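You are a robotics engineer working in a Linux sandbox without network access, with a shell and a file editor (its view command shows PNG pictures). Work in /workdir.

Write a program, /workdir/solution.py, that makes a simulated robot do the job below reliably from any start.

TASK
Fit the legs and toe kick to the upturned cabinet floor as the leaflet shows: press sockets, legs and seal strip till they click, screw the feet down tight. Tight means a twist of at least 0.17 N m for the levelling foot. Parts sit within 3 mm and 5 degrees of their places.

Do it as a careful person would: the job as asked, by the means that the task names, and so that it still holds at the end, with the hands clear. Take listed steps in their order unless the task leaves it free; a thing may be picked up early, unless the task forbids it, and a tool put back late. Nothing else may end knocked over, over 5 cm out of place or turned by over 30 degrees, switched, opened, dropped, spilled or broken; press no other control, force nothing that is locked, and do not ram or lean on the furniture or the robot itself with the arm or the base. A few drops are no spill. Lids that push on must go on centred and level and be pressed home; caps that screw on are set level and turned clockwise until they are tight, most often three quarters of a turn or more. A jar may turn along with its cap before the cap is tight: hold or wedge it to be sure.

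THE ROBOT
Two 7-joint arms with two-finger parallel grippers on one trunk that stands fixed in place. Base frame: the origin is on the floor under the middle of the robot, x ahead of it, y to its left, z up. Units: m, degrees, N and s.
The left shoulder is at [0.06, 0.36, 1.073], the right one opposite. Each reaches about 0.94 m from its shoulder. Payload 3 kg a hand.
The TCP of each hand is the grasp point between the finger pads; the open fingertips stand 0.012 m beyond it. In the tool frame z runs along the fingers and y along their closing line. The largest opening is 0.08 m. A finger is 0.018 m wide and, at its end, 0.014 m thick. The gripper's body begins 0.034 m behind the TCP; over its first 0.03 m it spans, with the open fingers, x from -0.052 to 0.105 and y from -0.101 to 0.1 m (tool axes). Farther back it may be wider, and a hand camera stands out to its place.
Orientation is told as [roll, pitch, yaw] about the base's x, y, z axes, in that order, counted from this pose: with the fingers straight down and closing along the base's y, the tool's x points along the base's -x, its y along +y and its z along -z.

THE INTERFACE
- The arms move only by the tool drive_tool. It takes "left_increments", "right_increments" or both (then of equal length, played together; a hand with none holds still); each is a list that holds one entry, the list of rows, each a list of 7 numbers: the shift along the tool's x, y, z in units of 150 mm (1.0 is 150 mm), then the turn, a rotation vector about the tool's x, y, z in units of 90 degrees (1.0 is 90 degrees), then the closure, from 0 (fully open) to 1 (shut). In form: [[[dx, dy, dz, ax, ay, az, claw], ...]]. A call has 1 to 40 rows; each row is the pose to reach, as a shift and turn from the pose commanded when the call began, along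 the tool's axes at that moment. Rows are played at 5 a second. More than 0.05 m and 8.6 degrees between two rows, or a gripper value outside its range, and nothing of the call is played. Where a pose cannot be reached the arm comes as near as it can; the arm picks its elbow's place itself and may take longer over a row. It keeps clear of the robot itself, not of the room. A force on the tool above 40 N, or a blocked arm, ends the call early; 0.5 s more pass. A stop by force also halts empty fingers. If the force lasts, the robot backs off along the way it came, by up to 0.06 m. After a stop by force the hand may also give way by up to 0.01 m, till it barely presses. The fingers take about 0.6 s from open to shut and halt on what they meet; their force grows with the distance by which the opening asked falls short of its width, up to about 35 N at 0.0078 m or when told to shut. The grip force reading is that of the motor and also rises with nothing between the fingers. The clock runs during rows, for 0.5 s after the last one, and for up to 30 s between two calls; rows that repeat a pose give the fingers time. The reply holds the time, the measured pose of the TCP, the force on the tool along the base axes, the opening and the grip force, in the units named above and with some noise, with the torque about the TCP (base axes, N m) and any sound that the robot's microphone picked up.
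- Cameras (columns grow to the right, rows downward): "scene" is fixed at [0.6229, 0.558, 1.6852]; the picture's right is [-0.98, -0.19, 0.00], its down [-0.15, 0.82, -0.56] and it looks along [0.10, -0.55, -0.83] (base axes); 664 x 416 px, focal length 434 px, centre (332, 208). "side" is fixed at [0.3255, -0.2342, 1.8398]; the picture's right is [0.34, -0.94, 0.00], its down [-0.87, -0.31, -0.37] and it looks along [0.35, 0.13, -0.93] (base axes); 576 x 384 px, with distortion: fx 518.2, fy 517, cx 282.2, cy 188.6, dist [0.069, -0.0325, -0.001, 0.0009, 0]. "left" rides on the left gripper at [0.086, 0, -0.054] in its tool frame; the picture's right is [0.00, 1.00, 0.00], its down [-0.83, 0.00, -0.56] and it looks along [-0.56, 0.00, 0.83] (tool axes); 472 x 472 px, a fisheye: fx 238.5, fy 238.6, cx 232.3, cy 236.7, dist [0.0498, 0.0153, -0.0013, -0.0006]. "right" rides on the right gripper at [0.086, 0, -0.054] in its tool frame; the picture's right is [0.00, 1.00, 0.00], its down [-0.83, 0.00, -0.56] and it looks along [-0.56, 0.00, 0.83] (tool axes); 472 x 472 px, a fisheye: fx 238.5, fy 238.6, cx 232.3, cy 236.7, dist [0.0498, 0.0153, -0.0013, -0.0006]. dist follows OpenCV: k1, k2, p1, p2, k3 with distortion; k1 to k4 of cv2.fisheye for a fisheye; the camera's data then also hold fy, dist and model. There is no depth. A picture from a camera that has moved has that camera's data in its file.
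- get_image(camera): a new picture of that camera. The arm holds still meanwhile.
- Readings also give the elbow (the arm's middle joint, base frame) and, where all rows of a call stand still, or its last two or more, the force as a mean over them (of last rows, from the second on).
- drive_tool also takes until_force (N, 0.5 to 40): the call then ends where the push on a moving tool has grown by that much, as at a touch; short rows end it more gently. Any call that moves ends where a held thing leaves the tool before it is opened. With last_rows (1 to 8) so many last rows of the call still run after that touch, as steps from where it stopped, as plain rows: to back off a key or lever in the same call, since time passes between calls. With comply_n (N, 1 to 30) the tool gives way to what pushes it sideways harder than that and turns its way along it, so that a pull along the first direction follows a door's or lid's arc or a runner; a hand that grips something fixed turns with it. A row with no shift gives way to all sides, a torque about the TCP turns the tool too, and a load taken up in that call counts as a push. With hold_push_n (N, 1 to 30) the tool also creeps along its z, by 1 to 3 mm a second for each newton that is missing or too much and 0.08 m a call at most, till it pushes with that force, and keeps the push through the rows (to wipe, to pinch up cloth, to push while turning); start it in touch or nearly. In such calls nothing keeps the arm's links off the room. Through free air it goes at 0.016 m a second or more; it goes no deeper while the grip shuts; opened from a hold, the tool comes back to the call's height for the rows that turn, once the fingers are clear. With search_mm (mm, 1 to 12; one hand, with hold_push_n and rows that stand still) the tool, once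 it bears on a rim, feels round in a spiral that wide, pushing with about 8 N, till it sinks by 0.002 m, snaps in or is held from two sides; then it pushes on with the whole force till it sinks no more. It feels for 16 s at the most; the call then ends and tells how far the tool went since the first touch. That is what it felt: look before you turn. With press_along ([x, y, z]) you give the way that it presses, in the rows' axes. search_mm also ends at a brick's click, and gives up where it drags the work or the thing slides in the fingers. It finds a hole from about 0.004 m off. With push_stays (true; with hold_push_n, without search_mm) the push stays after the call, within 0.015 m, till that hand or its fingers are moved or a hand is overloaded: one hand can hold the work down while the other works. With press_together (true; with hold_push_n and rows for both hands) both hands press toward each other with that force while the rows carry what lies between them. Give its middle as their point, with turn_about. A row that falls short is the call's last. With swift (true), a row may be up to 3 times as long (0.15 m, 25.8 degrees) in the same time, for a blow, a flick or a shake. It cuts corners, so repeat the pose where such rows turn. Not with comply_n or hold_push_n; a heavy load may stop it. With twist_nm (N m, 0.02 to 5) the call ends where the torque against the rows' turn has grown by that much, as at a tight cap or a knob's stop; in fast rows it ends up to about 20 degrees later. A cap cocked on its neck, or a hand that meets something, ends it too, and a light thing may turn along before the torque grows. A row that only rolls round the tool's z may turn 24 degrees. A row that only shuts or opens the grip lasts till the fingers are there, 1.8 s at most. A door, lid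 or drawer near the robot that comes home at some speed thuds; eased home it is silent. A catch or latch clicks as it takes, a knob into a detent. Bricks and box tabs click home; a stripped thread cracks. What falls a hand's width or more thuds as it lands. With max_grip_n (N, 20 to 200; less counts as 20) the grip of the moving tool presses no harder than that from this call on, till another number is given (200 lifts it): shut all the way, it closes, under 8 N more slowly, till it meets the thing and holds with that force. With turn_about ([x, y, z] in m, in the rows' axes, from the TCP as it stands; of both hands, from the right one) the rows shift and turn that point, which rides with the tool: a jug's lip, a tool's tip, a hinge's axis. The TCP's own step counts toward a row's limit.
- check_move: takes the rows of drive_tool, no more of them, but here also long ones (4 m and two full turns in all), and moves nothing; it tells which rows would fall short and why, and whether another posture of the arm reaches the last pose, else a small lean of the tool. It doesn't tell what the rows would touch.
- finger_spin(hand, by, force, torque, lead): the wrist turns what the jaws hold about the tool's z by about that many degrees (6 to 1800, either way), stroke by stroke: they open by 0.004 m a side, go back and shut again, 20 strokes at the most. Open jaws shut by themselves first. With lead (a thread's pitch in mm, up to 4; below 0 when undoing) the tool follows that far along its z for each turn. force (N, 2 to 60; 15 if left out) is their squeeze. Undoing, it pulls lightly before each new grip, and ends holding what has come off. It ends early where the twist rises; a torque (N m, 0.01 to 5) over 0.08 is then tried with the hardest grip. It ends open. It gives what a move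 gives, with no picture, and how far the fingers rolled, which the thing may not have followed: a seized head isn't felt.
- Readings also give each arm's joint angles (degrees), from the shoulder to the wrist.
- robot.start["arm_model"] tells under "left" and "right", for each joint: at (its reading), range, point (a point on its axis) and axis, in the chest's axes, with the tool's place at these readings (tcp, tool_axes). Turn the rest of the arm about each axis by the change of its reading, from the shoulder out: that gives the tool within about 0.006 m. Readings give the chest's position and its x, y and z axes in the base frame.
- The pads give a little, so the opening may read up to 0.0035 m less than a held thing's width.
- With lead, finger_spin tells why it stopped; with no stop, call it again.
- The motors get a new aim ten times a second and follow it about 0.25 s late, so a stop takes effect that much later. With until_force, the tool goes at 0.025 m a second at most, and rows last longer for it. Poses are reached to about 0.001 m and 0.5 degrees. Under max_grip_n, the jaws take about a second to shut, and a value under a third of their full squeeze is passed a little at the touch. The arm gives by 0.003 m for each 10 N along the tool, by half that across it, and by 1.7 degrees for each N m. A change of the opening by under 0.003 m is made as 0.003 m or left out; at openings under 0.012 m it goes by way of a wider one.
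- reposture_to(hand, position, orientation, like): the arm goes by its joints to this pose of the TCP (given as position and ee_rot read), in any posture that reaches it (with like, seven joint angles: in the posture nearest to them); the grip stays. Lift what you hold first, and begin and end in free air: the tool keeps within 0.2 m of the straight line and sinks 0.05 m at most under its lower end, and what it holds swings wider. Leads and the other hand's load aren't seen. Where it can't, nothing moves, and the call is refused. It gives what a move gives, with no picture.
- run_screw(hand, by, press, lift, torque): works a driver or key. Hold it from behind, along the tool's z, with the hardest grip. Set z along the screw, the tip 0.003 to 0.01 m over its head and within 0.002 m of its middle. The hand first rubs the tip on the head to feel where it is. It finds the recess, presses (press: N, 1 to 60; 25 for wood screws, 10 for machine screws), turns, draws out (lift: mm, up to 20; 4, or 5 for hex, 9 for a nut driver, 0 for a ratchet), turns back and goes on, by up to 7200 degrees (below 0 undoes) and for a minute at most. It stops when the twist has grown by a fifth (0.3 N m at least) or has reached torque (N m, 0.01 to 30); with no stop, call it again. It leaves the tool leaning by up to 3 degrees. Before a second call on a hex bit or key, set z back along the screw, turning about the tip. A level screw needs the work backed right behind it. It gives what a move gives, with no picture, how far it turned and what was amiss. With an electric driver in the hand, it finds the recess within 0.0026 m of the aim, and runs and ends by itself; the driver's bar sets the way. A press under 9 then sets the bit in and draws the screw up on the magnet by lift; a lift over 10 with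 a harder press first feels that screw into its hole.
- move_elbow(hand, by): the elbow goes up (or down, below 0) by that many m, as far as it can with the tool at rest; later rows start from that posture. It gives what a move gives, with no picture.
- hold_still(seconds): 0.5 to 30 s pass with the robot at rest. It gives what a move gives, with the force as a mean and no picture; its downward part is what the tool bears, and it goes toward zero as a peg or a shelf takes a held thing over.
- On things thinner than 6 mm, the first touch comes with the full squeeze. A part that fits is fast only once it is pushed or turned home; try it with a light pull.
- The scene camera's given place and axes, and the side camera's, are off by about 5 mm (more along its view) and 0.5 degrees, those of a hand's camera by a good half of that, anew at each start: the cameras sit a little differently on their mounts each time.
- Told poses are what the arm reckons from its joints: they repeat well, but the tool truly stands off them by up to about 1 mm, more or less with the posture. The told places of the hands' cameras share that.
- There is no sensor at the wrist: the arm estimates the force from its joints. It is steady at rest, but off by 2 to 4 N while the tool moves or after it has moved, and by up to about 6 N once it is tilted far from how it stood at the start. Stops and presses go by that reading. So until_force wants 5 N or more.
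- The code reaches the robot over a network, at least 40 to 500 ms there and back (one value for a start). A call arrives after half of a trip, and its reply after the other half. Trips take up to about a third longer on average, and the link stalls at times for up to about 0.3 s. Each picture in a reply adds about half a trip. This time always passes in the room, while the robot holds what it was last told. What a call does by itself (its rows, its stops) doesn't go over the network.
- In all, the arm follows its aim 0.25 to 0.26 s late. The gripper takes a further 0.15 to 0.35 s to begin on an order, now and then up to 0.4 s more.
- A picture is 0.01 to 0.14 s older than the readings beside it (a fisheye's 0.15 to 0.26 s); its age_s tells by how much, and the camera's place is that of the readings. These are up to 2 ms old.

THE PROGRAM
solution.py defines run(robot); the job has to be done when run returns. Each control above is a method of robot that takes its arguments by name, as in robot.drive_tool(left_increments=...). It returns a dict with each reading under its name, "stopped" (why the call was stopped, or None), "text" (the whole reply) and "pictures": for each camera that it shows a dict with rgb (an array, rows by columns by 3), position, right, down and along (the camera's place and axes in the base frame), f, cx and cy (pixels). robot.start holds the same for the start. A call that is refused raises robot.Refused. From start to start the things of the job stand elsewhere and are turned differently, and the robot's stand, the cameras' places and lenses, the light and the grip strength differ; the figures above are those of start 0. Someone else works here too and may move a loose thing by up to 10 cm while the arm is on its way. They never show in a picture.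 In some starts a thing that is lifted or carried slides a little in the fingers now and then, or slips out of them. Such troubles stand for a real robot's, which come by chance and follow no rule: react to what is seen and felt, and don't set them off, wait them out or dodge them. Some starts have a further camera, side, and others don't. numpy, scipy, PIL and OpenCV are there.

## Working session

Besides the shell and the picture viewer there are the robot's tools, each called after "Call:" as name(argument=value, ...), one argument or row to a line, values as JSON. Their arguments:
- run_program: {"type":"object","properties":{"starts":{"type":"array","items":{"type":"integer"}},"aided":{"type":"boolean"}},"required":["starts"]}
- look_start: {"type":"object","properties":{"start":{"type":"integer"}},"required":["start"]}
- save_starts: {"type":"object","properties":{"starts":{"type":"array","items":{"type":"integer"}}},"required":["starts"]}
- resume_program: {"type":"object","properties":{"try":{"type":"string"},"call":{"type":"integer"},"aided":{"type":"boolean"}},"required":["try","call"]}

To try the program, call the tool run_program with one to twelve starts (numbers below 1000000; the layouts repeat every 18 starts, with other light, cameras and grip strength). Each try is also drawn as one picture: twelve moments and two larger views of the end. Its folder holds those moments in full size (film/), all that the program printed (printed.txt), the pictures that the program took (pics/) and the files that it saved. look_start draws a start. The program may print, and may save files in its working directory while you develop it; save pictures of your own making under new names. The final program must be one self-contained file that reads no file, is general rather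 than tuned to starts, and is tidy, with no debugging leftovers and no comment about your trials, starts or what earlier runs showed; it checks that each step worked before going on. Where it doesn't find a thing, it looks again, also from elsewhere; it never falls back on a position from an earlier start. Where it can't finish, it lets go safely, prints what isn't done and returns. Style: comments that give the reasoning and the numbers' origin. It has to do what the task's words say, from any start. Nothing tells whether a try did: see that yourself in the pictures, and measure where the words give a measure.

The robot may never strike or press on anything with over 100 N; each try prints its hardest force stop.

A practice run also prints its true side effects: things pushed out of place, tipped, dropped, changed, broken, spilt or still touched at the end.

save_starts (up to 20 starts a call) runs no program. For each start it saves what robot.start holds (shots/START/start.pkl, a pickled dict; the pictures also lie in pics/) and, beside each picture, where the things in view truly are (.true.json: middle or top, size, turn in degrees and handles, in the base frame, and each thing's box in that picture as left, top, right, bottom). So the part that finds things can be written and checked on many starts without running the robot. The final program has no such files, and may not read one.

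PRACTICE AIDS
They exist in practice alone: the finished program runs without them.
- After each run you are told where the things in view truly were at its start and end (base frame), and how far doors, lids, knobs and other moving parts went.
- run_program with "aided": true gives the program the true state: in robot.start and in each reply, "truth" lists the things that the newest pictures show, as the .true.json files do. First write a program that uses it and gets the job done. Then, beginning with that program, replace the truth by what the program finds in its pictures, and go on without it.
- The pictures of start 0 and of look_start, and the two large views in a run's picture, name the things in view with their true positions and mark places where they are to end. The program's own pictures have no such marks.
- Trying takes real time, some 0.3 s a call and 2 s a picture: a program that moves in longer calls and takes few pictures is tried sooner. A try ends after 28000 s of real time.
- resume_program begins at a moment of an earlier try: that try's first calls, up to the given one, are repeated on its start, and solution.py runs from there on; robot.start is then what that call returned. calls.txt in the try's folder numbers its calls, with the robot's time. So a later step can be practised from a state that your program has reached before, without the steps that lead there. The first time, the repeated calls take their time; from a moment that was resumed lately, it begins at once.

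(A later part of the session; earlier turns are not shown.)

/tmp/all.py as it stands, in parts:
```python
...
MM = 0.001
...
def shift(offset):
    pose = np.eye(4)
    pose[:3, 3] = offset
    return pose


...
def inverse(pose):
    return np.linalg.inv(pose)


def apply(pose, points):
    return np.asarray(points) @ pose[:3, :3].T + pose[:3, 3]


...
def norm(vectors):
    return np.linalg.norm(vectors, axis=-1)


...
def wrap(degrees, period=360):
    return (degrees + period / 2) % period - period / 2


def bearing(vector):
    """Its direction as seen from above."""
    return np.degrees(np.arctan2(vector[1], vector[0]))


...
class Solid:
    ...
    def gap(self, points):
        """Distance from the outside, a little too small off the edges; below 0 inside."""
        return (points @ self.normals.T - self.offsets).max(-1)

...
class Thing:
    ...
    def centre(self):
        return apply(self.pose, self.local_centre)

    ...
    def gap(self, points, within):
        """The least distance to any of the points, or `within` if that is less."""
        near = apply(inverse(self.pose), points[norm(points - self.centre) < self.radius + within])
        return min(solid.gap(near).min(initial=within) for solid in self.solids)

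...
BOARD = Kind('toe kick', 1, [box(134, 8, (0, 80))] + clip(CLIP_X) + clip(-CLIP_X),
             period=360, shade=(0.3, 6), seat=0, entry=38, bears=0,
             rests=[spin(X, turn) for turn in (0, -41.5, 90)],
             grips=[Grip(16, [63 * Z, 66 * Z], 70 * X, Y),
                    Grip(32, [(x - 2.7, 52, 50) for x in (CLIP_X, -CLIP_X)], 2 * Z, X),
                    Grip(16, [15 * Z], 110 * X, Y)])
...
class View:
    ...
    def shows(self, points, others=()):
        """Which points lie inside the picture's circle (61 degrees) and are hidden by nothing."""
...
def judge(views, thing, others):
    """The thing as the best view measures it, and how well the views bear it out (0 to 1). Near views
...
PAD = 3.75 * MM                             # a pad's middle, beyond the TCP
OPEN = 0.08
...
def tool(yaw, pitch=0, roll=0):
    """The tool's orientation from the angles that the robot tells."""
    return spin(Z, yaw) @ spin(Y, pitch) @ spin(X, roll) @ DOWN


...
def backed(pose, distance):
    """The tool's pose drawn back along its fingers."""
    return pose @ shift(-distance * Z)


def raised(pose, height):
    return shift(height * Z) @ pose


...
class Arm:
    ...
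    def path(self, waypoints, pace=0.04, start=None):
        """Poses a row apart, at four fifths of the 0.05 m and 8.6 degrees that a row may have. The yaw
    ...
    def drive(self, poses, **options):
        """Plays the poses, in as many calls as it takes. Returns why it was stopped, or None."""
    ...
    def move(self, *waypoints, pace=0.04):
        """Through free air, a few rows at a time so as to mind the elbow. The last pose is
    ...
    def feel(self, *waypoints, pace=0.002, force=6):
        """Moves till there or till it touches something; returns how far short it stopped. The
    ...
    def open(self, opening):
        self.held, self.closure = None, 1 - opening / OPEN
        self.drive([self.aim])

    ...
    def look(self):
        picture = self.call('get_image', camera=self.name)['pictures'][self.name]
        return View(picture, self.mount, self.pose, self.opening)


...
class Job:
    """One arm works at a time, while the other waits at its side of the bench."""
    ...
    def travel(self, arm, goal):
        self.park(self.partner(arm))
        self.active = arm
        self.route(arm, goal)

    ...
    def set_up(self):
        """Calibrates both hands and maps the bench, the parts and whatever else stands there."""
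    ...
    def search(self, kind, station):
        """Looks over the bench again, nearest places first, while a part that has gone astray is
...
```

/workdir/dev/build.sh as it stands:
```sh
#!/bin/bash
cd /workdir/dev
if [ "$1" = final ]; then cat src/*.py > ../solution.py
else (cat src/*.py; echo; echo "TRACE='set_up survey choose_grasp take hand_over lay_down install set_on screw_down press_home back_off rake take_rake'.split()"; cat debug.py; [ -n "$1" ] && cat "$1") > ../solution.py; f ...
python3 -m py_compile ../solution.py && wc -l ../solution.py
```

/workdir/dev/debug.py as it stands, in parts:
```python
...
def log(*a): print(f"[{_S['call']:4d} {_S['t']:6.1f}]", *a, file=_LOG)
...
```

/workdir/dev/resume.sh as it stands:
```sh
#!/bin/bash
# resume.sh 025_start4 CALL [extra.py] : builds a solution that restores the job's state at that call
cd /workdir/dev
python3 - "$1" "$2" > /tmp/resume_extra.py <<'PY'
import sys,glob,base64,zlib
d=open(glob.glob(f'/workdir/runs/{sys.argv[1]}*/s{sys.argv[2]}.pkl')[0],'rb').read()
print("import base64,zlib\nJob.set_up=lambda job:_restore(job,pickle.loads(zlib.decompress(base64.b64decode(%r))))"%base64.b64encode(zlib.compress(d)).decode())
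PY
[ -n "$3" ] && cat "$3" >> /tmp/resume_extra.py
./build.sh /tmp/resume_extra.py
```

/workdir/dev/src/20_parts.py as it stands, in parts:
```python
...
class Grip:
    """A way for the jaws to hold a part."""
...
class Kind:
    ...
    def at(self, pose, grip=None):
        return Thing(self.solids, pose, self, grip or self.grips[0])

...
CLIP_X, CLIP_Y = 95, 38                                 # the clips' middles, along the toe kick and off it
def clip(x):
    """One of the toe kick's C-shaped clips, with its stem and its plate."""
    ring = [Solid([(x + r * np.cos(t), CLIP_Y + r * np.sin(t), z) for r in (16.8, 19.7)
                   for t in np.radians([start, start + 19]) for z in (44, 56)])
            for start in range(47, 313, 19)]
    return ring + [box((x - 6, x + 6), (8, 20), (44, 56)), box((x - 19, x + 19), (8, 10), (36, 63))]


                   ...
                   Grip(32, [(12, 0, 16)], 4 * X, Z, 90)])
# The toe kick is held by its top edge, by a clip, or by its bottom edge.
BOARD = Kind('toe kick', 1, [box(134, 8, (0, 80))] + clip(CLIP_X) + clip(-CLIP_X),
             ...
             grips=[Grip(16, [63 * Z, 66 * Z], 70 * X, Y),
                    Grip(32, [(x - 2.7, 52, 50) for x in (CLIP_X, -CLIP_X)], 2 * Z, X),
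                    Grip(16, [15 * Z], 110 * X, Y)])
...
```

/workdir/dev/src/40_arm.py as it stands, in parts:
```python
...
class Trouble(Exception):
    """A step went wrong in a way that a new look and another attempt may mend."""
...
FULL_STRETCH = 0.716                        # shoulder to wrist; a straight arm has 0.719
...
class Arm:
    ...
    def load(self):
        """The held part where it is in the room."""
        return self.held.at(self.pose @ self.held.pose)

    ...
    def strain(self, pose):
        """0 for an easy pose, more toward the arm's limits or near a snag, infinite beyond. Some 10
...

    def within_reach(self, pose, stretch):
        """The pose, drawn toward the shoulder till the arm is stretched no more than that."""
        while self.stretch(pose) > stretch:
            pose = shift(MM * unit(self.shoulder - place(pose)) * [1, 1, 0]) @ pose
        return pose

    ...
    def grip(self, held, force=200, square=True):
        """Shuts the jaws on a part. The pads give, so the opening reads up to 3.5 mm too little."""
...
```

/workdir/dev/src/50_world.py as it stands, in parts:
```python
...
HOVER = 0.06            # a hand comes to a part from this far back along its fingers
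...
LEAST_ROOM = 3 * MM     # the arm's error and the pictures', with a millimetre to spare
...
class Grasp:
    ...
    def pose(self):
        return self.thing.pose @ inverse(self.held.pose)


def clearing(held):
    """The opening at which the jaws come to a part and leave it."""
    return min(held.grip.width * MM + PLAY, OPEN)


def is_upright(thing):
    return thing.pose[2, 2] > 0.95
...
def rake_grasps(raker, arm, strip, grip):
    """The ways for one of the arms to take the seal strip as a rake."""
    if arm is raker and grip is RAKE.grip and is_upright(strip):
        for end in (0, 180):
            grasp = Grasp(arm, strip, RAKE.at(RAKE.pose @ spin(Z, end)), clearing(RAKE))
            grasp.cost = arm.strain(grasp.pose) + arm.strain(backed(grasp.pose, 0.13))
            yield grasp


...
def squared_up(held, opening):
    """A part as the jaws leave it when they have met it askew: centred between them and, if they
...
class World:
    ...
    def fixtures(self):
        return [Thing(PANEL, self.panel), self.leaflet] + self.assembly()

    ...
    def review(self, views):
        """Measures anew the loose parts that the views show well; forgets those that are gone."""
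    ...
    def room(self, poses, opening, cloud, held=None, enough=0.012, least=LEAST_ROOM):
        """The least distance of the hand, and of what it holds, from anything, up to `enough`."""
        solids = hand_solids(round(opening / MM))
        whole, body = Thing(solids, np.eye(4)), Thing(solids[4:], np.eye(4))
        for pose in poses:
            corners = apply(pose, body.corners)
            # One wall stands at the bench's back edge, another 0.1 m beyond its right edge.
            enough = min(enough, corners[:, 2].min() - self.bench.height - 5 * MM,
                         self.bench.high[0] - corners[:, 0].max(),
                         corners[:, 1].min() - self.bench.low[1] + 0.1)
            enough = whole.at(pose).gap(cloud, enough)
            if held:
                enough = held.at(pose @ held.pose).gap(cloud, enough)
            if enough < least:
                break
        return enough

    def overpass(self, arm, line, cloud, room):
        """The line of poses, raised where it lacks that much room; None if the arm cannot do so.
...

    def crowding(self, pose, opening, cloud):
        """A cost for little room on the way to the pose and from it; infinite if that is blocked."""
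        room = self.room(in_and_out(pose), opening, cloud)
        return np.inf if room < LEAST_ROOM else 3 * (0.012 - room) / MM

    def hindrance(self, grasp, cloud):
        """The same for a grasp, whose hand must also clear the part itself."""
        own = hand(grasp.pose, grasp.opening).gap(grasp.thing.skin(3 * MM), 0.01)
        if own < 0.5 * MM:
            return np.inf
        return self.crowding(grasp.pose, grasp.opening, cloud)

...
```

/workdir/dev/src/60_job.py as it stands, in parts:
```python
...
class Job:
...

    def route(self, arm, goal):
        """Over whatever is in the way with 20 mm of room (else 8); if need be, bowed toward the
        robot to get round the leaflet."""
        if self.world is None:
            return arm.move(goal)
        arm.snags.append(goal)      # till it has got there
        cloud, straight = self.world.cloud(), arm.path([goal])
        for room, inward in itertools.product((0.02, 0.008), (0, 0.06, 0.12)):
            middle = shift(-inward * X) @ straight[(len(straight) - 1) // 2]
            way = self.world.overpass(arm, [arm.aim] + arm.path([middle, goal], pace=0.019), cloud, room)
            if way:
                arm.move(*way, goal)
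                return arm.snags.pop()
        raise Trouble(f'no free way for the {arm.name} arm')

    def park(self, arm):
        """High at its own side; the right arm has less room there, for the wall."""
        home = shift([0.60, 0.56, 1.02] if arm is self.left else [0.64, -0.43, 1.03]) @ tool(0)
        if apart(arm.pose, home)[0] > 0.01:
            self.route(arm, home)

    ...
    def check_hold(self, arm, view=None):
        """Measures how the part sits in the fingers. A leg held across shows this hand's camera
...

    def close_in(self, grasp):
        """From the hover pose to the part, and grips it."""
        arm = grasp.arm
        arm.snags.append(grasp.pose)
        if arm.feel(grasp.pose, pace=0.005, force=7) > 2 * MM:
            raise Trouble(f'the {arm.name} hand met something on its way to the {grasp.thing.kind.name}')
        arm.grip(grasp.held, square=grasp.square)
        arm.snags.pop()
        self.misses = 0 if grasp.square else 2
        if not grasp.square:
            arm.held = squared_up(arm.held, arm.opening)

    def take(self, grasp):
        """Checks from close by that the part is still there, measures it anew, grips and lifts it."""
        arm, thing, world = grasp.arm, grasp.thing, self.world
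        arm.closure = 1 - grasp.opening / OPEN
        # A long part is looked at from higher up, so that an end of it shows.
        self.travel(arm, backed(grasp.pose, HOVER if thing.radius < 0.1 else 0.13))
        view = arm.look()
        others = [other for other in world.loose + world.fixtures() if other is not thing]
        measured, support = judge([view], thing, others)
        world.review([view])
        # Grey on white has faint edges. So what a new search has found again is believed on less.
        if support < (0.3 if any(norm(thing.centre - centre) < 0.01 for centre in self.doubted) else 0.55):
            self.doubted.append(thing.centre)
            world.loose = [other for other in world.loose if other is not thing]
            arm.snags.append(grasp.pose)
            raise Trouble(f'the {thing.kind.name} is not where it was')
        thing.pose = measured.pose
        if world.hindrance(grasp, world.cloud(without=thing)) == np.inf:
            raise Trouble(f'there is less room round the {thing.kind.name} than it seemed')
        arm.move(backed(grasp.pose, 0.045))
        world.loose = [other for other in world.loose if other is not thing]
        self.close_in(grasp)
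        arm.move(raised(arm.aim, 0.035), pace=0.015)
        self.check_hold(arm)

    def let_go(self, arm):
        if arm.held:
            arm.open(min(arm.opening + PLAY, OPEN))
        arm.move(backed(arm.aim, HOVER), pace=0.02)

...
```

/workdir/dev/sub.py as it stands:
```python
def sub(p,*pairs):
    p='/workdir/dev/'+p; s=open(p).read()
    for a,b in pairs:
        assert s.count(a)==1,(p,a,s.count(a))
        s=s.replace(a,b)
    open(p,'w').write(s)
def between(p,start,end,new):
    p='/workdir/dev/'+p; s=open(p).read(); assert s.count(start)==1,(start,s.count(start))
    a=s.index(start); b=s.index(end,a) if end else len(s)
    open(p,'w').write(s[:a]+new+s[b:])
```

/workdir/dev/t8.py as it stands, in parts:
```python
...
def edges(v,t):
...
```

```bash
cd /workdir/dev; cat > clip2.py <<'EOF'


def _work(job):
    job.set_up(); w = job.world; arm = job.right
    job.search(BOARD, None)
    b = [t for t in w.loose if t.kind is BOARD][0]
    T = lambda: [(t['centre'], t['tilt'], t['yaw']) for t in _S['truth'] if 'kick' in t['name']]
    def clip_at(): return min((apply(b.pose, np.array([x, 38, 50]) * MM) for x in (95, -95)), key=lambda p: p[0])
    for depth, across in ((0, 0), (3, 0), (-3, 0), (0, 90), (-8, 90)):
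      try:
        arm.closure = 1 - 0.056 / OPEN
        def target(): return shift(clip_at() - depth * MM * Z + PAD * Z) @ tool(wrap(bearing(b.pose[:3, 0]), 180) - 90 + across)
        job.travel(arm, backed(target(), 0.07)); v = arm.look()
        b.pose = judge([v], b, [])[0].pose
        pose = target()
        arm.move(backed(pose, 0.04)); log('short', arm.feel(pose, pace=0.005, force=7))
        arm.closure = 1; arm.drive([arm.aim] * 2, max_grip_n=200); arm.drive([arm.aim] * 2)
        arm.look(); log('DEPTH', depth, across, 'opening', arm.opening, 'clip', clip_at() * 1000, T())
        for h in (0.005, 0.012, 0.025, 0.05):
            if arm.opening > 0.005:
                arm.drive(arm.path([raised(pose, h)], 0.005)); arm.drive([arm.aim] * 8); arm.look(); log('LIFTED', h, 'opening', arm.opening, T())
        arm.feel(pose, force=5)
        arm.open(0.056); arm.move(backed(arm.aim, 0.06))
      except Trouble as e: log('T', e)
Job.work = _work
EOF
./resume.sh 045_start56 445 clip2.py
```

```text
2244 ../solution.py
```

Call:
resume_program(
  try="045_start56",
  call=445,
  aided=true,
)

```text
start 56: the program ran to its end; ended at 1049 s after 107 calls; force stops 0; side effects: cl strip on the floor; picture: runs/047_start56/film.png
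truly, at the start (base frame, m): toe kick board middle [0.835, -0.404, 0.76], turned -2.0 degrees; leg socket middle [0.575, 0.106, 0.74], turned 58.0 degrees; leg socket middle [0.715, 0.319, 0.74], turned 19.0 degrees; leg socket middle [0.637, 0.349, 0.74], turned 171.0 degrees; leg socket middle [0.686, 0.203, 0.74], turned 111.0 degrees; cabinet leg middle [0.69, 0.129, 0.736], turned 2.0 degrees; cabinet leg middle [0.606, 0.26, 0.736], turned -91.0 degrees; cabinet leg middle [0.805, 0.243, 0.736], turned 19.0 degrees; cabinet leg middle [0.876, 0.356, 0.736], turned -41.0 degrees; levelling foot middle [0.611, -0.287, 0.736], turned 30.0 degrees; levelling foot middle [0.721, -0.287, 0.736], turned -70.0 degrees; levelling foot middle [0.628, -0.394, 0.736], turned -101.0 degrees; levelling foot middle [0.827, -0.31, 0.736], turned 26.0 degrees; floor seal strip middle [0.715, -0.488, 0.73], turned 3.0 degrees; cabinet floor panel middle [0.688, -0.085, 0.729], turned -90.0 degrees; door plank middle [0.655, 0.428, 0.732], turned 0.0 degrees
truly, at the end (base frame, m): toe kick board middle [0.829, -0.491, 0.753], turned -5.0 degrees; leg socket middle [0.772, 0.01, 0.748], turned 90.0 degrees; leg socket middle [0.642, 0.01, 0.748], turned 0.0 degrees; leg socket middle [0.642, -0.18, 0.748], turned 90.0 degrees; leg socket middle [0.772, -0.18, 0.748], turned 90.0 degrees; cabinet leg middle [0.642, 0.01, 0.783], turned 75.0 degrees; cabinet leg middle [0.772, 0.01, 0.783], turned 45.0 degrees; cabinet leg middle [0.772, -0.18, 0.783], turned 61.0 degrees; cabinet leg middle [0.642, -0.18, 0.783], turned 60.0 degrees; levelling foot middle [0.611, -0.287, 0.736], turned 30.0 degrees; levelling foot middle [0.721, -0.287, 0.736], turned -70.0 degrees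; levelling foot middle [0.628, -0.394, 0.736], turned -101.0 degrees; levelling foot middle [0.827, -0.31, 0.736], turned 26.0 degrees; floor seal strip middle [0.515, -0.541, 0.009], turned -5.0 degrees; door plank middle [0.655, 0.578, 0.732], turned 0.0 degrees; door plank middle [0.655, 0.503, 0.732], turned 0.0 degrees
Not done: toe kick, foot, foot, foot, foot, seal strip.
```

```bash
cd /workdir/dev; grep "DEPTH\|LIFTED\|short\|\] T \|STOP" ../runs/047*/log.txt | sed 's/ J \[.*STOP/ STOP/; s/  */ /g' | cut -c1-220 | head -50
```

```text
[ 446 880.1] . r 6 [ 708.9 -456.5 906.3] [-2.9, 1.4, -63.6] F [1.0, 0.1, 0.8] T [0.19, 0.15, 0.27] o 0.047 0.0 J [ 2 31 -11 99 7 53 51] Ey -0.37 sw -6 {'stops so far': '1, the hardest at 40 N'} 
[ 447 882.0] . r 6 [ 677.6 -419.4 967. ] [-3.4, 6.6, -25.6] F [-0.1, -0.2, 1.0] T [0.1, -0.09, 0.33] o 0.047 0.0 J [ 0 22 -5 102 1 63 19] Ey -0.37 sw -2 {'stops so far': '1, the hardest at 40 N'} 
[ 448 883.8] . r 6 [ 656.2 -394.4 988.4] [0.1, 10.0, -0.1] F [0.8, 0.1, 1.0] T [0.19, 0.23, 0.38] o 0.047 0.0 J [ -2 19 -2 104 0 67 -3] Ey -0.37 sw -1 {'stops so far': '1, the hardest at 40 N'} 
[ 450 886.1] . r 8 [ 816.1 -395. 988.3] [0.0, 0.2, -0.1] F [1.6, 0.0, 1.0] T [0.07, 0.09, 0.15] o 0.047 0.1 J [-2 44 -1 65 1 71 -3] Ey -0.37 sw -1 {'stops so far': '1, the hardest at 40 N'} 
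[ 452 888.0] . r 6 [ 791.5 -415.3 988.5] [-3.1, 2.8, 31.2] F [0.8, 0.3, 1.1] T [0.08, 0.03, 0.09] o 0.047 0.1 J [ -5 39 2 74 -6 68 -32] Ey -0.38 sw 1 {'stops so far': '1, the hardest at 40 N'} 
[ 453 889.7] . r 6 [ 761.3 -440.5 988.4] [-0.9, 9.1, 68.7] F [0.0, 0.9, 0.8] T [-0.21, -0.08, 0.25] o 0.047 0.2 J [ -9 34 6 82 -13 66 -67] Ey -0.39 sw 3 {'stops so far': '1, the hardest at 40 N'} 
[ 454 890.9] . r 3 [ 756.1 -444.7 988.2] [-0.1, 10.1, 75.0] F [-0.1, -1.4, 0.5] T [0.3, -0.01, 0.42] o 0.047 0.0 J [-10 33 6 84 -15 66 -73] Ey -0.39 sw 3 {'stops so far': '1, the hardest at 40 N'} 
[ 456 923.1] . r 6 [ 751.9 -453.2 971.2] [-4.2, 6.6, 41.8] F [-0.6, -0.1, 1.4] T [0.04, -0.12, 0.29] o 0.056 0.1 J [ -8 33 2 87 -10 62 -43] Ey -0.39 sw 1 {'stops so far': '1, the hardest at 40 N'} 
[ 457 924.9] . r 6 [ 747. -462.2 936.5] [-5.5, 1.9, 2.5] F [-0.6, -0.5, 0.9] T [0.18, -0.22, 0.3] o 0.056 0.1 J [-4 34 -4 90 -4 57 -8] Ey -0.38 sw -2 {'stops so far': '1, the hardest at 40 N'} 
[ 458 926.7] . r 6 [ 742.9 -472.1 901.6] [-3.1, -1.1, -36.6] F [1.2, 0.5, 1.5] T [0.04, -0.05, 0.33] o 0.056 0.0 J [ -1 36 -10 92 3 53 26] Ey -0.38 sw -6 {'stops so far': '1, the hardest at 40 N'} 
[ 459 928.4] . r 6 [ 738.3 -482.5 867.5] [-0.6, -1.0, -76.0] F [1.5, 0.4, 1.4] T [-0.06, 0.12, 0.36] o 0.056 0.0 J [ 3 40 -15 93 11 49 60] Ey -0.37 sw -10 {'stops so far': '1, the hardest at 40 N'} 
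[ 460 930.0] . r 5 [ 735.8 -487.4 839. ] [0.0, -0.3, -95.8] F [0.5, 0.6, 1.6] T [0.04, 0.14, 0.36] o 0.056 0.0 J [ 4 42 -18 94 16 46 76] Ey -0.36 sw -12 {'stops so far': '1, the hardest at 40 N'} 
[ 462 931.4] . r 3 [ 735.8 -487.1 809.2] [0.0, -0.3, -95.8] F [1.2, -1.2, 2.2] T [0.2, -0.03, 0.23] o 0.056 0.1 J [ 4 46 -17 93 17 44 75] Ey -0.36 sw -12 {'stops so far': '1, the hardest at 40 N'} 
[ 463 933.8] . r 9 {'until_force': 7} [ 735.6 -487.7 767.8] [0.0, -0.3, -95.8] F [0.8, 0.4, 2.1] T [-0.12, -0.01, 0.33] o 0.056 0.1 J [ 3 50 -16 91 18 41 75] Ey -0.37 sw -12 {'stops so far': '1, the hardest at 40 N'} 
[ 463 933.8] short 0.0008323896439692616
[ 464 935.6] . r 2 {'max_grip_n': 200} [ 735.5 -487.2 767.8] [0.0, 0.1, -95.7] F [1.5, -0.2, 2.0] T [-0.02, -0.04, 0.18] o 0.0406 38.0 J [ 3 50 -15 91 18 41 74] Ey -0.37 sw -12 {'stops so far': '1, the hardest at 40 N'} 
[ 465 936.6] . r 2 [ 735.5 -487.2 767.8] [0.0, 0.1, -95.7] F [1.6, -0.4, 2.1] T [0.03, -0.01, 0.14] o 0.0406 38.1 J [ 3 50 -15 91 18 41 74] Ey -0.37 sw -12 {'stops so far': '1, the hardest at 40 N'} 
[ 466 936.6] DEPTH 0 0 opening 0.0406 clip [ 735.43 -487.47 764.83] [([0.831, -0.486, 0.753], 90, -6.0)]
[ 467 937.8] . r 2 [ 735.7 -487.6 773.9] [-0.4, 0.1, -95.7] F [1.3, 0.2, -2.2] T [0.05, 0.29, 0.25] o 0.0406 38.1 J [ 3 50 -16 91 18 42 75] Ey -0.37 sw -12 {'stops so far': '1, the hardest at 40 N'} 
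[ 468 940.0] . r 8 [ 735.4 -487.6 774.1] [-0.1, 0.0, -95.7] F [1.6, 0.3, -2.5] T [0.11, 0.36, 0.16] o 0.0406 38.0 J [ 3 50 -16 92 18 42 75] Ey -0.37 sw -12 {'stops so far': '1, the hardest at 40 N'} 
[ 469 940.0] LIFTED 0.005 opening 0.0406 [([0.831, -0.487, 0.759], 90, -6.0)]
[ 470 941.0] . r 2 [ 735.2 -487.8 780.7] [-0.1, 0.0, -95.7] F [0.2, 0.2, -2.2] T [0.05, 0.2, 0.09] o 0.0406 38.0 J [ 3 49 -16 92 18 42 75] Ey -0.37 sw -12 {'stops so far': '1, the hardest at 40 N'} 
[ 471 943.2] . r 8 [ 735.2 -487.9 780.7] [-0.1, 0.0, -95.7] F [0.2, 0.2, -2.1] T [0.03, 0.21, 0.1] o 0.0406 38.0 J [ 3 49 -16 92 18 42 75] Ey -0.37 sw -12 {'stops so far': '1, the hardest at 40 N'} 
[ 472 943.2] LIFTED 0.012 opening 0.0406 [([0.831, -0.487, 0.766], 90, -6.0)]
[ 473 944.4] . r 3 [ 735. -486.9 793.6] [0.1, -0.1, -95.2] F [-0.6, -0.8, -2.0] T [0.06, 0.12, 0.33] o 0.0406 38.0 J [ 3 47 -16 93 17 42 74] Ey -0.37 sw -12 {'stops so far': '1, the hardest at 40 N'} 
[ 474 946.7] . r 8 [ 735.1 -487.1 793.6] [0.1, -0.1, -95.2] F [-0.6, -0.8, -2.1] T [0.04, 0.14, 0.35] o 0.0406 38.0 J [ 3 47 -16 93 17 42 74] Ey -0.37 sw -12 {'stops so far': '1, the hardest at 40 N'} 
[ 475 946.7] LIFTED 0.025 opening 0.0406 [([0.831, -0.485, 0.779], 90, -5.0)]
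[ 476 948.3] . r 5 [ 735.8 -487.9 819.9] [0.5, 0.1, -95.7] F [0.0, -0.3, 0.0] T [0.16, 0.0, 0.4] o 0.0246 0.1 STOP stopped in row 5 (right hand): the held thing left the tool; the commanded pose is now the measured one
[ 477 950.5] . r 8 [ 735.7 -487.9 819.7] [0.4, 0.1, -95.7] F [0.4, -0.9, 0.6] T [0.23, -0.11, 0.42] o 0.0 27.3 J [ 4 44 -17 94 17 44 75] Ey -0.37 sw -12 {'stops so far': '1, the hardest at 40 N'} 
[ 478 950.5] LIFTED 0.05 opening 0.0 [([0.823, -0.488, 0.753], 90, -5.0)]
[ 479 953.8] . r 26 {'until_force': 5} [ 735.6 -487.8 798.7] [0.4, 0.1, -95.7] F [1.9, 0.8, 2.8] T [0.05, 0.14, 0.33] o 0.0 27.7 STOP stopped in row 13 (right hand): the force on the tool changed by as much as was asked;
[ 480 955.1] . r 16 {'until_force': 5} [ 735.6 -487.9 798.7] [0.4, 0.1, -95.7] F [1.0, 0.1, 2.9] T [0.11, 0.06, 0.35] o 0.0 27.8 STOP stopped in row 3 (right hand): the force on the tool changed by as much as was asked; 
[ 481 956.2] . r 1 [ 736.1 -487.9 798.1] [0.2, 0.1, -95.7] F [0.1, -0.6, 1.9] T [0.23, 0.06, 0.31] o 0.0557 0.1 J [ 3 47 -16 93 18 43 75] Ey -0.37 sw -12 {'stops so far': '1, the hardest at 40 N'} 
[ 482 957.6] . r 3 [ 735.4 -488. 858.4] [0.3, 0.1, -95.7] F [0.8, 1.1, 1.2] T [-0.17, 0.0, 0.23] o 0.0557 0.2 J [ 5 40 -18 94 16 48 76] Ey -0.36 sw -12 {'stops so far': '1, the hardest at 40 N'} 
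[ 483 959.2] . r 5 [ 735.2 -487.5 834.9] [-0.1, -0.3, -95.7] F [0.4, 0.8, 1.6] T [0.01, -0.07, 0.18] o 0.0557 0.0 J [ 4 43 -18 94 16 46 76] Ey -0.36 sw -12 {'stops so far': '1, the hardest at 40 N'} 
[ 485 960.6] . r 3 [ 733.3 -491.1 805.1] [-0.1, -0.2, -95.7] F [1.2, 0.0, 0.8] T [0.02, 0.15, 0.17] o 0.0557 0.0 J [ 4 46 -17 93 17 44 75] Ey -0.37 sw -12 {'stops so far': '1, the hardest at 40 N'} 
[ 486 962.0] . r 8 {'until_force': 7} [ 733.4 -491.6 797.2] [-0.2, -0.3, -95.7] F [0.6, -0.2, 1.2] T [0.13, 0.05, 0.26] o 0.0557 0.1 STOP stopped in row 4 (right hand): the force on the tool changed by as much as was ask
[ 487 963.0] . r 7 {'until_force': 7} [ 733.5 -491.4 797.2] [-0.2, -0.2, -95.7] F [-0.4, 0.2, 1.2] T [0.23, -0.11, 0.24] o 0.0557 0.9 STOP stopped in row 2 (right hand): the force on the tool changed by as much as was as
[ 487 963.0] short 0.031621893966924136
[ 488 964.6] . r 2 {'max_grip_n': 200} [ 733.6 -491.8 798.7] [0.2, 0.1, -95.4] F [-0.5, -0.7, 4.0] T [0.12, -0.02, 0.44] o 0.0 29.9 J [ 3 46 -16 93 18 43 74] Ey -0.37 sw -12 {'stops so far': '1, the hardest at 40 N'} 
[ 489 965.5] . r 2 [ 733.6 -491.8 798.7] [0.2, 0.0, -95.4] F [-0.5, -0.7, 4.0] T [0.11, -0.02, 0.42] o 0.0 29.6 J [ 3 46 -16 93 18 43 74] Ey -0.37 sw -12 {'stops so far': '1, the hardest at 40 N'} 
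[ 490 965.5] DEPTH 3 0 opening 0.0 clip [ 733.03 -491.42 764.83] [([0.83, -0.489, 0.753], 90, -5.0)]
[ 491 966.8] . r 17 {'until_force': 5} [ 733.5 -491.8 798.8] [0.1, 0.1, -95.3] F [1.2, 0.0, 1.2] T [0.02, 0.13, 0.32] o 0.0 29.3 STOP stopped in row 3 (right hand): the force on the tool changed by as much as was asked; 
[ 492 967.9] . r 17 {'until_force': 5} [ 733.2 -491.3 798.8] [0.1, 0.1, -95.3] F [1.1, -0.1, 0.5] T [0.05, 0.12, 0.29] o 0.0 29.2 STOP stopped in row 3 (right hand): the force on the tool changed by as much as was asked;
[ 493 969.3] . r 1 [ 733.2 -491.3 798.7] [0.1, 0.1, -95.3] F [1.0, -0.1, 0.4] T [0.03, 0.12, 0.31] o 0.0557 0.0 J [ 3 46 -16 93 18 43 74] Ey -0.37 sw -12 {'stops so far': '1, the hardest at 40 N'} 
[ 494 970.4] . r 3 [ 732.8 -491. 858.8] [0.1, 0.1, -95.3] F [-0.8, -0.4, 1.6] T [0.01, -0.27, 0.24] o 0.0557 0.1 J [ 4 40 -18 94 16 48 75] Ey -0.36 sw -11 {'stops so far': '1, the hardest at 40 N'} 
[ 495 971.8] . r 4 [ 733.1 -491.2 841.7] [0.1, 0.1, -95.3] F [1.4, -1.6, 0.2] T [0.31, 0.18, 0.29] o 0.0557 0.0 J [ 4 42 -18 94 16 46 75] Ey -0.37 sw -12 {'stops so far': '1, the hardest at 40 N'} 
[ 497 973.3] . r 3 [ 733.7 -491.8 811.7] [0.1, 0.1, -95.4] F [0.7, 0.4, 1.3] T [-0.03, 0.11, 0.33] o 0.0557 0.1 J [ 3 45 -17 94 17 44 74] Ey -0.37 sw -12 {'stops so far': '1, the hardest at 40 N'} 
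[ 498 975.6] . r 9 {'until_force': 7} [ 733.8 -492.2 770.8] [-0.2, -0.2, -95.0] F [-0.4, -0.9, 1.3] T [0.16, -0.12, 0.35] o 0.0557 0.1 J [ 2 50 -16 92 18 41 74] Ey -0.37 sw -12 {'stops so far': '1, the hardest at 40 N'} 
[ 498 975.6] short 0.0010028411346329864
```

```bash
cd /workdir/dev; grep "DEPTH\|LIFTED\|\] short\|left the tool" ../runs/047*/log.txt | sed 's/ J \[.*STOP/ STOP/; s/  */ /g' | cut -c1-200 | tail -n +8 | head -40
```

```text
[ 487 963.0] short 0.031621893966924136
[ 490 965.5] DEPTH 3 0 opening 0.0 clip [ 733.03 -491.42 764.83] [([0.83, -0.489, 0.753], 90, -5.0)]
[ 498 975.6] short 0.0010028411346329864
[ 501 978.2] DEPTH -3 0 opening 0.0406 clip [ 734.12 -491.66 764.83] [([0.829, -0.489, 0.753], 90, -5.0)]
[ 504 981.3] LIFTED 0.005 opening 0.0406 [([0.829, -0.488, 0.756], 90, -5.0)]
[ 507 984.5] LIFTED 0.012 opening 0.0406 [([0.83, -0.488, 0.766], 90, -5.0)]
[ 510 987.9] LIFTED 0.025 opening 0.0406 [([0.829, -0.488, 0.779], 90, -5.0)]
[ 513 991.9] LIFTED 0.05 opening 0.0406 [([0.83, -0.488, 0.803], 90, -5.0)]
[ 522 1009.1] short 0.00022547672793257894
[ 525 1011.7] DEPTH 0 90 opening 0.0 clip [ 735.29 -489.85 764.83] [([0.83, -0.488, 0.753], 90, -5.0)]
[ 532 1019.8] short 0.000475410593591441
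[ 535 1022.5] DEPTH -8 90 opening 0.0133 clip [ 735.02 -490.16 764.83] [([0.829, -0.49, 0.753], 90, -4.0)]
[ 538 1025.8] LIFTED 0.005 opening 0.0133 [([0.829, -0.49, 0.756], 90, -4.0)]
[ 541 1029.0] LIFTED 0.012 opening 0.0133 [([0.827, -0.491, 0.76], 90, -5.0)]
[ 544 1032.4] LIFTED 0.025 opening 0.0133 [([0.825, -0.491, 0.768], 90, -5.0)]
[ 547 1036.2] LIFTED 0.05 opening 0.0136 [([0.82, -0.49, 0.782], 90, -5.0)]
```

```bash
cd /workdir/dev; cp -r src src_045; cat sub.py; cat st.py; cat t44.py | head -40
```

```text
def sub(p,*pairs):
    p='/workdir/dev/'+p; s=open(p).read()
    for a,b in pairs:
        assert s.count(a)==1,(p,a,s.count(a))
        s=s.replace(a,b)
    open(p,'w').write(s)
def between(p,start,end,new):
    p='/workdir/dev/'+p; s=open(p).read(); assert s.count(start)==1,(start,s.count(start))
    a=s.index(start); b=s.index(end,a) if end else len(s)
    open(p,'w').write(s[:a]+new+s[b:])
from tw import *
class FakeRobot:
    Refused=RuntimeError
    def __init__(s):
        s.start={'chest position':[0,0,1.0731]}
        for n in ('left','right'): s.start.update({n+'_position':np.array([0.6,0.56 if n=='left' else -0.43,1.02]),n+'_ee_rot':[0,0,0],n+'_opening':0.08})
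def load_job(run,call):
    d=pickle.load(open(glob.glob(f'../runs/{run}*/s{call}.pkl')[0],'rb')); job=Job(FakeRobot())
    th=unth
    b=Bench.__new__(Bench); vars(b).update(d['bench']); w=job.world=World(b,Thing(LEAFLET,d['leaflet']))
    w.clutter=d['clutter']; w.loose=[th(t) for t in d['loose']]; w.fitted={(KN[k],st):KN[k].at(p) for (k,st),p in d['fitted'].items()}
    w.done={(KN[k],st) for k,st in d['done']}
    for a,e in zip(job.arms,d['arms']):
        vars(a).update(e); a.held=th(e['held'],True)
        a.readings[a.name+'_position']=place(a.aim)+a.drift; a.readings[a.name+'_ee_rot']=Rotation.from_matrix(a.aim[:3,:3]@DOWN[:3,:3]).as_euler('xyz',degrees=True); a.readings[a.name+'_opening']=a.pinch if a.held else (1-a.closure)*OPEN
    job.active=getattr(job,d['active']); return job
def pp(T):
    l,y=lean_and_yaw(T); return f"{place(T)*1000} lean {l[:2]} yaw {y:.1f}"
from st import *
import time
for a in sys.argv[1:]:
    r,c=a.split(':'); job=load_job(r,int(c)); W=job.world
    kind,station=next(s for s in STEPS if s not in W.done)
    print(a,kind.name,station)
    for th in W.loose:
        if th.kind is not kind: continue
        print(' ',(th.centre*1000).round(),'axis',th.pose[:3,2].round(2))
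        for name,args in (('direct',(square_grasps,station)),('square',(square_grasps,)),('awkward',(W.awkward_grasps,))):
            t=time.time(); g=job.choose_grasp([th],*args)
            print('    ',name,f'{time.time()-t:.1f}s',g and (g.arm.name,kind.grips.index(g.held.grip),pp(g.pose),round(g.cost)))
            if g: break
```

```bash
cd /workdir/dev; cat > /tmp/p1.py <<'EOF'
import sys; sys.path.insert(0,'/workdir/dev')
from sub import *
sub('src/20_parts.py',
("""                    Grip(32, [(x - 2.7, 52, 50) for x in (CLIP_X, -CLIP_X)], 2 * Z, X),""",
 """                    Grip(41, [(x, CLIP_Y, 50) for x in (CLIP_X, -CLIP_X)], 2 * Z, X),"""),
("""# The toe kick is held by its top edge, by a clip, or by its bottom edge.""",
 """# The toe kick is held by its top edge, across the middle of a clip, or by its bottom edge."""))
sub('src/40_arm.py',
("""    def within_reach(self, pose, stretch):""",
'''    @contextlib.contextmanager
    def heading_for(self, pose):
        """If what is done meanwhile goes wrong, other poses are preferred from then on."""
        try:
            yield
        except Trouble:
            self.snags.append(pose)
            raise

    def within_reach(self, pose, stretch):'''))
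sub('src/50_world.py',
("""        return self.thing.pose @ inverse(self.held.pose)

""", '''        return self.thing.pose @ inverse(self.held.pose)

    @property
    def hover(self):
        """Where the hand has a last look at the thing: for a long one higher up, so that an end shows."""
        return self.arm.within_reach(raised(backed(self.pose, HOVER), 0.07 * (self.thing.radius > 0.1)),
                                     FULL_STRETCH)

'''),
("""arm.strain(grasp.pose) + arm.strain(backed(grasp.pose, 0.13))""", """arm.strain(grasp.pose) + arm.strain(grasp.hover)"""),
("""            corners = apply(pose, body.corners)
            # One wall stands at the bench's back edge, another 0.1 m beyond its right edge.
            enough = min(enough, corners[:, 2].min() - self.bench.height - 5 * MM,
                         self.bench.high[0] - corners[:, 0].max(),
                         corners[:, 1].min() - self.bench.low[1] + 0.1)
            enough = whole.at(pose).gap(cloud, enough)
            if held:
                enough = held.at(pose @ held.pose).gap(cloud, enough)
""", """            corners = apply(pose, body.corners)
            enough = whole.at(pose).gap(cloud, min(enough, corners[:, 2].min() - self.bench.height - 5 * MM))
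            if held:
                enough = held.at(pose @ held.pose).gap(cloud, enough)
                corners = np.r_[corners, apply(pose @ held.pose, held.corners)]
            # One wall stands at the bench's back edge, another 0.1 m beyond its right edge.
            enough = min(enough, self.bench.high[0] - corners[:, 0].max(),
                         corners[:, 1].min() - self.bench.low[1] + 0.1)
"""),
("""    def crowding(self, pose, opening, cloud):""",
'''    def lifting(self, arm):
        """The way up for a part that has just been gripped. Near the bench's edge it is also drawn
        inward, as far as there is room: if it falls, it should land on the bench."""
        cloud, start = self.cloud(), raised(arm.aim, 6 * MM)
        inward = np.r_[np.clip(self.bench.low + 0.09 - arm.load.centre[:2], 0, 0.06), 0]
        for share in (1, 0.7, 0.4):
            end = shift(share * inward + 0.03 * Z) @ start
            if (self.room(arm.path([end], 0.008, start), arm.opening, cloud, arm.held) > 5 * MM
                    and arm.strain(end) < np.inf):
                return start, end
        return start, raised(start, 0.03)

    def crowding(self, pose, opening, cloud):'''))
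between('src/60_job.py', "    def route(self, arm, goal):", "    def park(self, arm):",
'''    def route(self, arm, goal):
        """Over whatever is in the way, with 20 mm of room or else with less; if need be, bowed toward
        the robot to get round the leaflet, or to the left to turn the hand clear of the wall."""
        if self.world is None:
            return arm.move(goal)
        cloud, straight = self.world.cloud(), arm.path([goal])
        detours = [[shift(-inward * X) @ straight[(len(straight) - 1) // 2]] for inward in (0, 0.06, 0.12)]
        detours += [[shift(aside) @ arm.aim, shift(aside) @ goal] for aside in (0.1 * Y, 0.1 * (Y - X))]
        with arm.heading_for(goal):
            for room, detour in itertools.product((0.02, 0.008, LEAST_ROOM), detours):
                way = self.world.overpass(arm, [arm.aim] + arm.path([*detour, goal], pace=0.019), cloud, room)
                if way:
                    return arm.move(*way, goal)
            raise Trouble(f'no free way for the {arm.name} arm')

''')
between('src/60_job.py', "    def close_in(self, grasp):", "    def let_go(self, arm):",
'''    def close_in(self, grasp):
        """From the hover pose to the part, and grips it."""
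        arm = grasp.arm
        with arm.heading_for(grasp.pose):
            if arm.feel(grasp.pose, pace=0.005, force=7) > 2 * MM:
                raise Trouble(f'the {arm.name} hand met something on its way to the {grasp.thing.kind.name}')
            arm.grip(grasp.held, square=grasp.square)
        self.misses = 0 if grasp.square else 2
        if not grasp.square:
            arm.held = squared_up(arm.held, arm.opening)

    def confirm(self, grasp):
        """Checks from close by that the part is still there, and measures it anew."""
        thing, world, view = grasp.thing, self.world, grasp.arm.look()
        others = [other for other in world.loose + world.fixtures() if other is not thing]
        measured, support = judge([view], thing, others)
        world.review([view])
        # Grey on white has faint edges. So what a new search has found again is believed on less.
        if support < (0.3 if any(norm(thing.centre - centre) < 0.01 for centre in self.doubted) else 0.55):
            self.doubted.append(thing.centre)
            world.loose = [other for other in world.loose if other is not thing]
            raise Trouble(f'the {thing.kind.name} is not where it was')
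        thing.pose = measured.pose
        if world.hindrance(grasp, world.cloud(without=thing)) == np.inf:
            raise Trouble(f'there is less room round the {thing.kind.name} than it seemed')

    def take(self, grasp):
        arm, world = grasp.arm, self.world
        arm.closure = 1 - grasp.opening / OPEN
        with arm.heading_for(grasp.pose):
            self.travel(arm, grasp.hover)
            self.confirm(grasp)
            arm.move(backed(grasp.pose, 0.045))
        world.loose = [other for other in world.loose if other is not grasp.thing]
        self.close_in(grasp)
        arm.move(*world.lifting(arm), pace=0.015)
        self.check_hold(arm)

''')
EOF
python3 /tmp/p1.py; ./build.sh final; python3 undefined.py; cat tw.py | head -30; ls ../runs/045_start60/s*.pkl | tail -25 | tr '\n' ' '
```

```text
2125 ../solution.py
from lib import *
KN={k.name:k for k in KINDS}
def unth(t,held=False):
    if not t: return None
    k=KN[t[0]]
    return k.at(t[1],k.grips[min(t[2],len(k.grips)-1)] if len(t)>2 else None)
def load_world(d):
    w=pickle.load(open(d+'/world.pkl','rb'))
    b=Bench.__new__(Bench); b.panel=w['panel']; b.height=b.panel[2,3]-0.018; b.low,b.high=w['low'],w['high']
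    W=World(b,Thing(LEAFLET,w['leaflet'])); W.clutter=w['clutter']; W.loose=[unth(t) for t in w['loose']]
    return W
def vload(d,n):
    r=pickle.load(open(f'{d}/v{n:03d}.pkl','rb')); v=View(r['pic'],r['mount'],r['pose'],r['opening']); v.r=r
    mk=lambda L:[unth(t) for t in L or []]
    v.loose,v.fitted=mk(r['loose']),mk(r['fitted']); v.held=r['held'] and unth(r['held'],True).at(r['pose']@r['held'][1])
    return v
def plot_world(W,out='/workdir/v/a.png'):
    im=np.full((620,1250,3),255,np.uint8)
    f=lambda p:(int((0.65-p[1])*1000),int((1.08-p[0])*1000))
    c=W.cloud(); c=c[np.argsort(c[:,2])]
    for p in c: cv2.circle(im,f(p),2,tuple(int(x) for x in cv2.applyColorMap(np.uint8([[min(255,max(0,(p[2]-0.72)*2500))]]),cv2.COLORMAP_JET)[0,0]),-1)
    for p in W.clutter: cv2.circle(im,f(p),1,(0,0,0),-1)
    cv2.rectangle(im,f(W.bench.low),f(W.bench.high),(0,0,0)); cv2.imwrite(out,im)
../runs/045_start60/s120.pkl ../runs/045_start60/s141.pkl ../runs/045_start60/s151.pkl ../runs/045_start60/s162.pkl ../runs/045_start60/s171.pkl ../runs/045_start60/s179.pkl ../runs/045_start60/s191.pkl ../runs/045_start60/s199.pkl ../runs/045_start60/s221.pkl ../runs/045_start60/s232.pkl ../runs/045_start60/s243.pkl ../runs/045_start60/s263.pkl ../runs/045_start60/s273.pkl ../runs/045_start60/s282.pkl ../runs/045_start60/s301.pkl ../runs/045_start60/s310.pkl ../runs/045_start60/s317.pkl ../runs/045_start60/s339.pkl ../runs/045_start60/s352.pkl ../runs/045_start60/s362.pkl ../runs/045_start60/s373.pkl ../runs/045_start60/s72.pkl ../runs/045_start60/s81.pkl ../runs/045_start60/s90.pkl ../runs/045_start60/s98.pkl 
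```

```bash
cd /workdir/dev; cat > /tmp/p2.py <<'EOF'
import sys; sys.path.insert(0,'/workdir/dev')
from sub import *
between('src/50_world.py', "            corners = apply(pose, body.corners)\n", "            if enough < least:",
"""            corners = apply(pose, body.corners)
            # One wall stands at the bench's back edge, another 0.1 m beyond its right edge.
            wall = self.bench.low[1] - 0.1
            enough = min(enough, corners[:, 2].min() - self.bench.height - 5 * MM,
                         self.bench.high[0] - corners[:, 0].max(), corners[:, 1].min() - wall)
            enough = whole.at(pose).gap(cloud, enough)
            if held:
                load = held.at(pose @ held.pose)
                enough = load.gap(cloud, min(enough, apply(load.pose, load.corners)[:, 1].min() - wall))
""")
EOF
python3 /tmp/p2.py; ./resume.sh 045_start56 445
```

```text
2248 ../solution.py
```

Call:
resume_program(
  try="045_start56",
  call=445,
  aided=true,
)

```text
start 56: the program ran to its end; ended at 2215 s after 587 calls; force stops 0; side effects: cl strip on the floor; picture: runs/048_start56/film.png
truly, at the start (base frame, m): toe kick board middle [0.835, -0.404, 0.76], turned -2.0 degrees; leg socket middle [0.575, 0.106, 0.74], turned 58.0 degrees; leg socket middle [0.715, 0.319, 0.74], turned 19.0 degrees; leg socket middle [0.637, 0.349, 0.74], turned 171.0 degrees; leg socket middle [0.686, 0.203, 0.74], turned 111.0 degrees; cabinet leg middle [0.69, 0.129, 0.736], turned 2.0 degrees; cabinet leg middle [0.606, 0.26, 0.736], turned -91.0 degrees; cabinet leg middle [0.805, 0.243, 0.736], turned 19.0 degrees; cabinet leg middle [0.876, 0.356, 0.736], turned -41.0 degrees; levelling foot middle [0.611, -0.287, 0.736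], turned 30.0 degrees; levelling foot middle [0.721, -0.287, 0.736], turned -70.0 degrees; levelling foot middle [0.628, -0.394, 0.736], turned -101.0 degrees; levelling foot middle [0.827, -0.31, 0.736], turned 26.0 degrees; floor seal strip middle [0.715, -0.488, 0.73], turned 3.0 degrees; cabinet floor panel middle [0.688, -0.085, 0.729], turned -90.0 degrees; door plank middle [0.655, 0.428, 0.732], turned 0.0 degrees
truly, at the end (base frame, m): toe kick board middle [0.628, -0.086, 0.778], turned -90.0 degrees; leg socket middle [0.772, 0.009, 0.748], turned 90.0 degrees; leg socket middle [0.642, 0.009, 0.748], turned 0.0 degrees; leg socket middle [0.642, -0.181, 0.748], turned 90.0 degrees; leg socket middle [0.772, -0.181, 0.748], turned 90.0 degrees; cabinet leg middle [0.642, 0.009, 0.783], turned 75.0 degrees; cabinet leg middle [0.772, 0.009, 0.783], turned 45.0 degrees; cabinet leg middle [0.772, -0.181, 0.783], turned 61.0 degrees; cabinet leg middle [0.642, -0.181, 0.783], turned 60.0 degrees; levelling foot middle [0.772, -0.181, 0.824], turned 135.0 degrees; levelling foot middle [0.642, 0.009, 0.824], turned 49.0 degrees; levelling foot middle [0.772, 0.009, 0.824], turned 63.0 degrees; levelling foot middle [0.642, -0.181, 0.824], turned 147.0 degrees; floor seal strip middle [0.515, -0.541, 0.009], turned -5.0 degrees; door plank middle [0.655, 0.578, 0.732], turned 0.0 degrees; door plank middle [0.655, 0.503, 0.732], turned 0.0 degrees
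Trouble: no part of the next kind is in sight and in reach.
Trouble: no part of the next kind is in sight and in reach.
Trouble: no part of the next kind is in sight and in reach.
Not done: seal strip.
```

```bash
cd /workdir/dev; W=200 ./B 048 445 620 | head -40; echo; W=200 ./B 045_start56 340 450 | head -40
```

```text
[ 455 890.8] found toe kick89@[ 831.2 -485.8 752.5] 0.92
[ 455 890.8] < choose_grasp Grasp(right toe kick89@[ 831.2 -485.8 752.5] g1 [ 735.67 -486.09 769.47] lean [-0.01 -0.06] yaw -95.7 cost 19) 0.8s 
[ 466 938.8] look 76 right HELD r toe kick err(tool) [-0.6 -0.3 -1.2] tilt 90 vs 89 yaw -0
[ 466 938.8] hold 76 toe kick moved [-1.4 -0.4 0.4] 0.3 sup 0.81
[ 466 938.8] > hand_over right [ 780.54 -150.8 887.06] lean [44.67 0. ] yaw 90.3 Grasp(left toe kick45@[ 686. -144.8 868.4] g0 [ 685.86 -108.37 869.98] lean [-44.67 -0. ] yaw -179.7 cost 0)
[ 483 967.0] look 77 left HELD r toe kick err(tool) [ 0.5 0.7 -1.2] tilt 45 vs 45 yaw -0
[ 483 967.0] hold 77 toe kick moved [ 1.4 1.3 -0.4] 0.9 sup 0.71
[ 492 982.2] look 78 left HELD l toe kick err(tool) [0.2 0.6 0.7] tilt 44 vs 44 yaw -0
[ 492 982.2] hold 78 toe kick moved [-0.7 -0. 0.9] 0.3 sup 0.75
[ 492 982.2] < hand_over None 4.5s 
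[ 498 992.0] look 79 left HELD l toe kick err(tool) [ 0.5 0.3 -0.6] tilt 0 vs 0 yaw 0
[ 498 992.0] hold 79 toe kick moved [0. 0.5 1.3] 0.6 sup 0.82
[ 499 999.4] < set_on [603.43 -83.79 806.76] lean [-0.33 -0.86] yaw -90.5 2.0s z 805.8
[ 501 1002.1] < choose_grasp Grasp(right foot@[ 629.1 -394.4 736.4] g0 [ 629.09 -394.42 750.15] lean [0. 0.] yaw 45.0 cost 18) 2.2s 
[ 514 1023.6] look 81 right HELD r foot err(tool) [-0. 0.3 0.5] tilt 0 vs 0 yaw -11
[ 514 1023.6] hold 81 foot moved [0.5 0.3 0. ] 0.2 sup 0.93
[ 521 1033.7] look 82 right HELD r foot err(tool) [-1. -0.6 0.2] tilt 0 vs 0 yaw -12
[ 521 1033.7] hold 82 foot moved [-0. 0.1 -0.1] 0.2 sup 0.93
[ 523 1038.5] < set_on [771.33 9.53 837.85] lean [ 0.3 -0.31] yaw -150.4 0.6s z 848.0
[ 526 1044.4] stroke 90 proud 9.1 twist 0.12
[ 526 1044.4] > screw_down 0
[ 534 1065.0] stroke 255 proud 7.6 twist 0.00
[ 548 1092.0] stroke 255 proud 5.6 twist -0.01
[ 561 1118.5] stroke 255 proud 3.6 twist 0.01
[ 574 1145.0] stroke 255 proud 0.8 twist 0.61
[ 576 1146.5] fit sight_foot [83] 1 step [ 0.39 0.71 -2.9 0. 0. 0. ] spread [0.18 0.25 0.37 0. 0. 0. ] seen 1.00 sup 0.86
[ 576 1146.5] < choose_grasp Grasp(right foot@[ 610.7 -286.8 736.4] g0 [ 610.72 -286.83 750.15] lean [0. 0.] yaw 60.0 cost 9) 1.4s 
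[ 586 1162.4] look 85 right HELD r foot err(tool) [-1.1 -0.1 0.5] tilt 0 vs 0 yaw 30
[ 586 1162.4] hold 85 foot moved [ 0.3 0.3 -0.5] 0.1 sup 0.91
[ 590 1168.2] look 86 right HELD r foot err(tool) [-1.7 -0.7 0.8] tilt 0 vs 0 yaw 30
[ 590 1168.2] hold 86 foot moved [-0.2 -0. 0.3] 0.1 sup 0.90
[ 592 1172.8] < set_on [ 772.07 -180.99 837.8 ] lean [0.06 0.06] yaw 164.8 0.6s z 847.6
[ 597 1185.0] stroke 255 proud 7.6 twist 0.03
[ 597 1185.0] > screw_down 1
[ 611 1213.9] stroke 255 proud 5.5 twist 0.04

[ 351 583.7] found toe kick90@[ 824.4 -486.3 751.5] 0.90
[ 364 630.8] found 
[ 375 673.7] found 
[ 390 713.4] found 
[ 399 746.6] found 
[ 411 778.6] found 
[ 411 778.6] < choose_grasp Grasp(right toe kick90@[ 823.8 -485.7 751.5] g1 [ 725.52 -486.11 782.21] lean [-0.01 -0.1 ] yaw -95.7 cost 19) 0.4s 
[ 421 814.7] PRINT Trouble: the right hand did not get hold of the toe kick.
[ 433 829.5] found toe kick90@[ 833.8 -486.6 752.3] 0.88
[ 433 829.5] < choose_grasp Grasp(right toe kick90@[ 833.8 -486.6 752.3] g1 [ 735.53 -486.82 783.14] lean [-0. -0.03] yaw -95.7 cost 35) 0.8s 
[ 442 875.0] PRINT Trouble: the right hand did not get hold of the toe kick.
```

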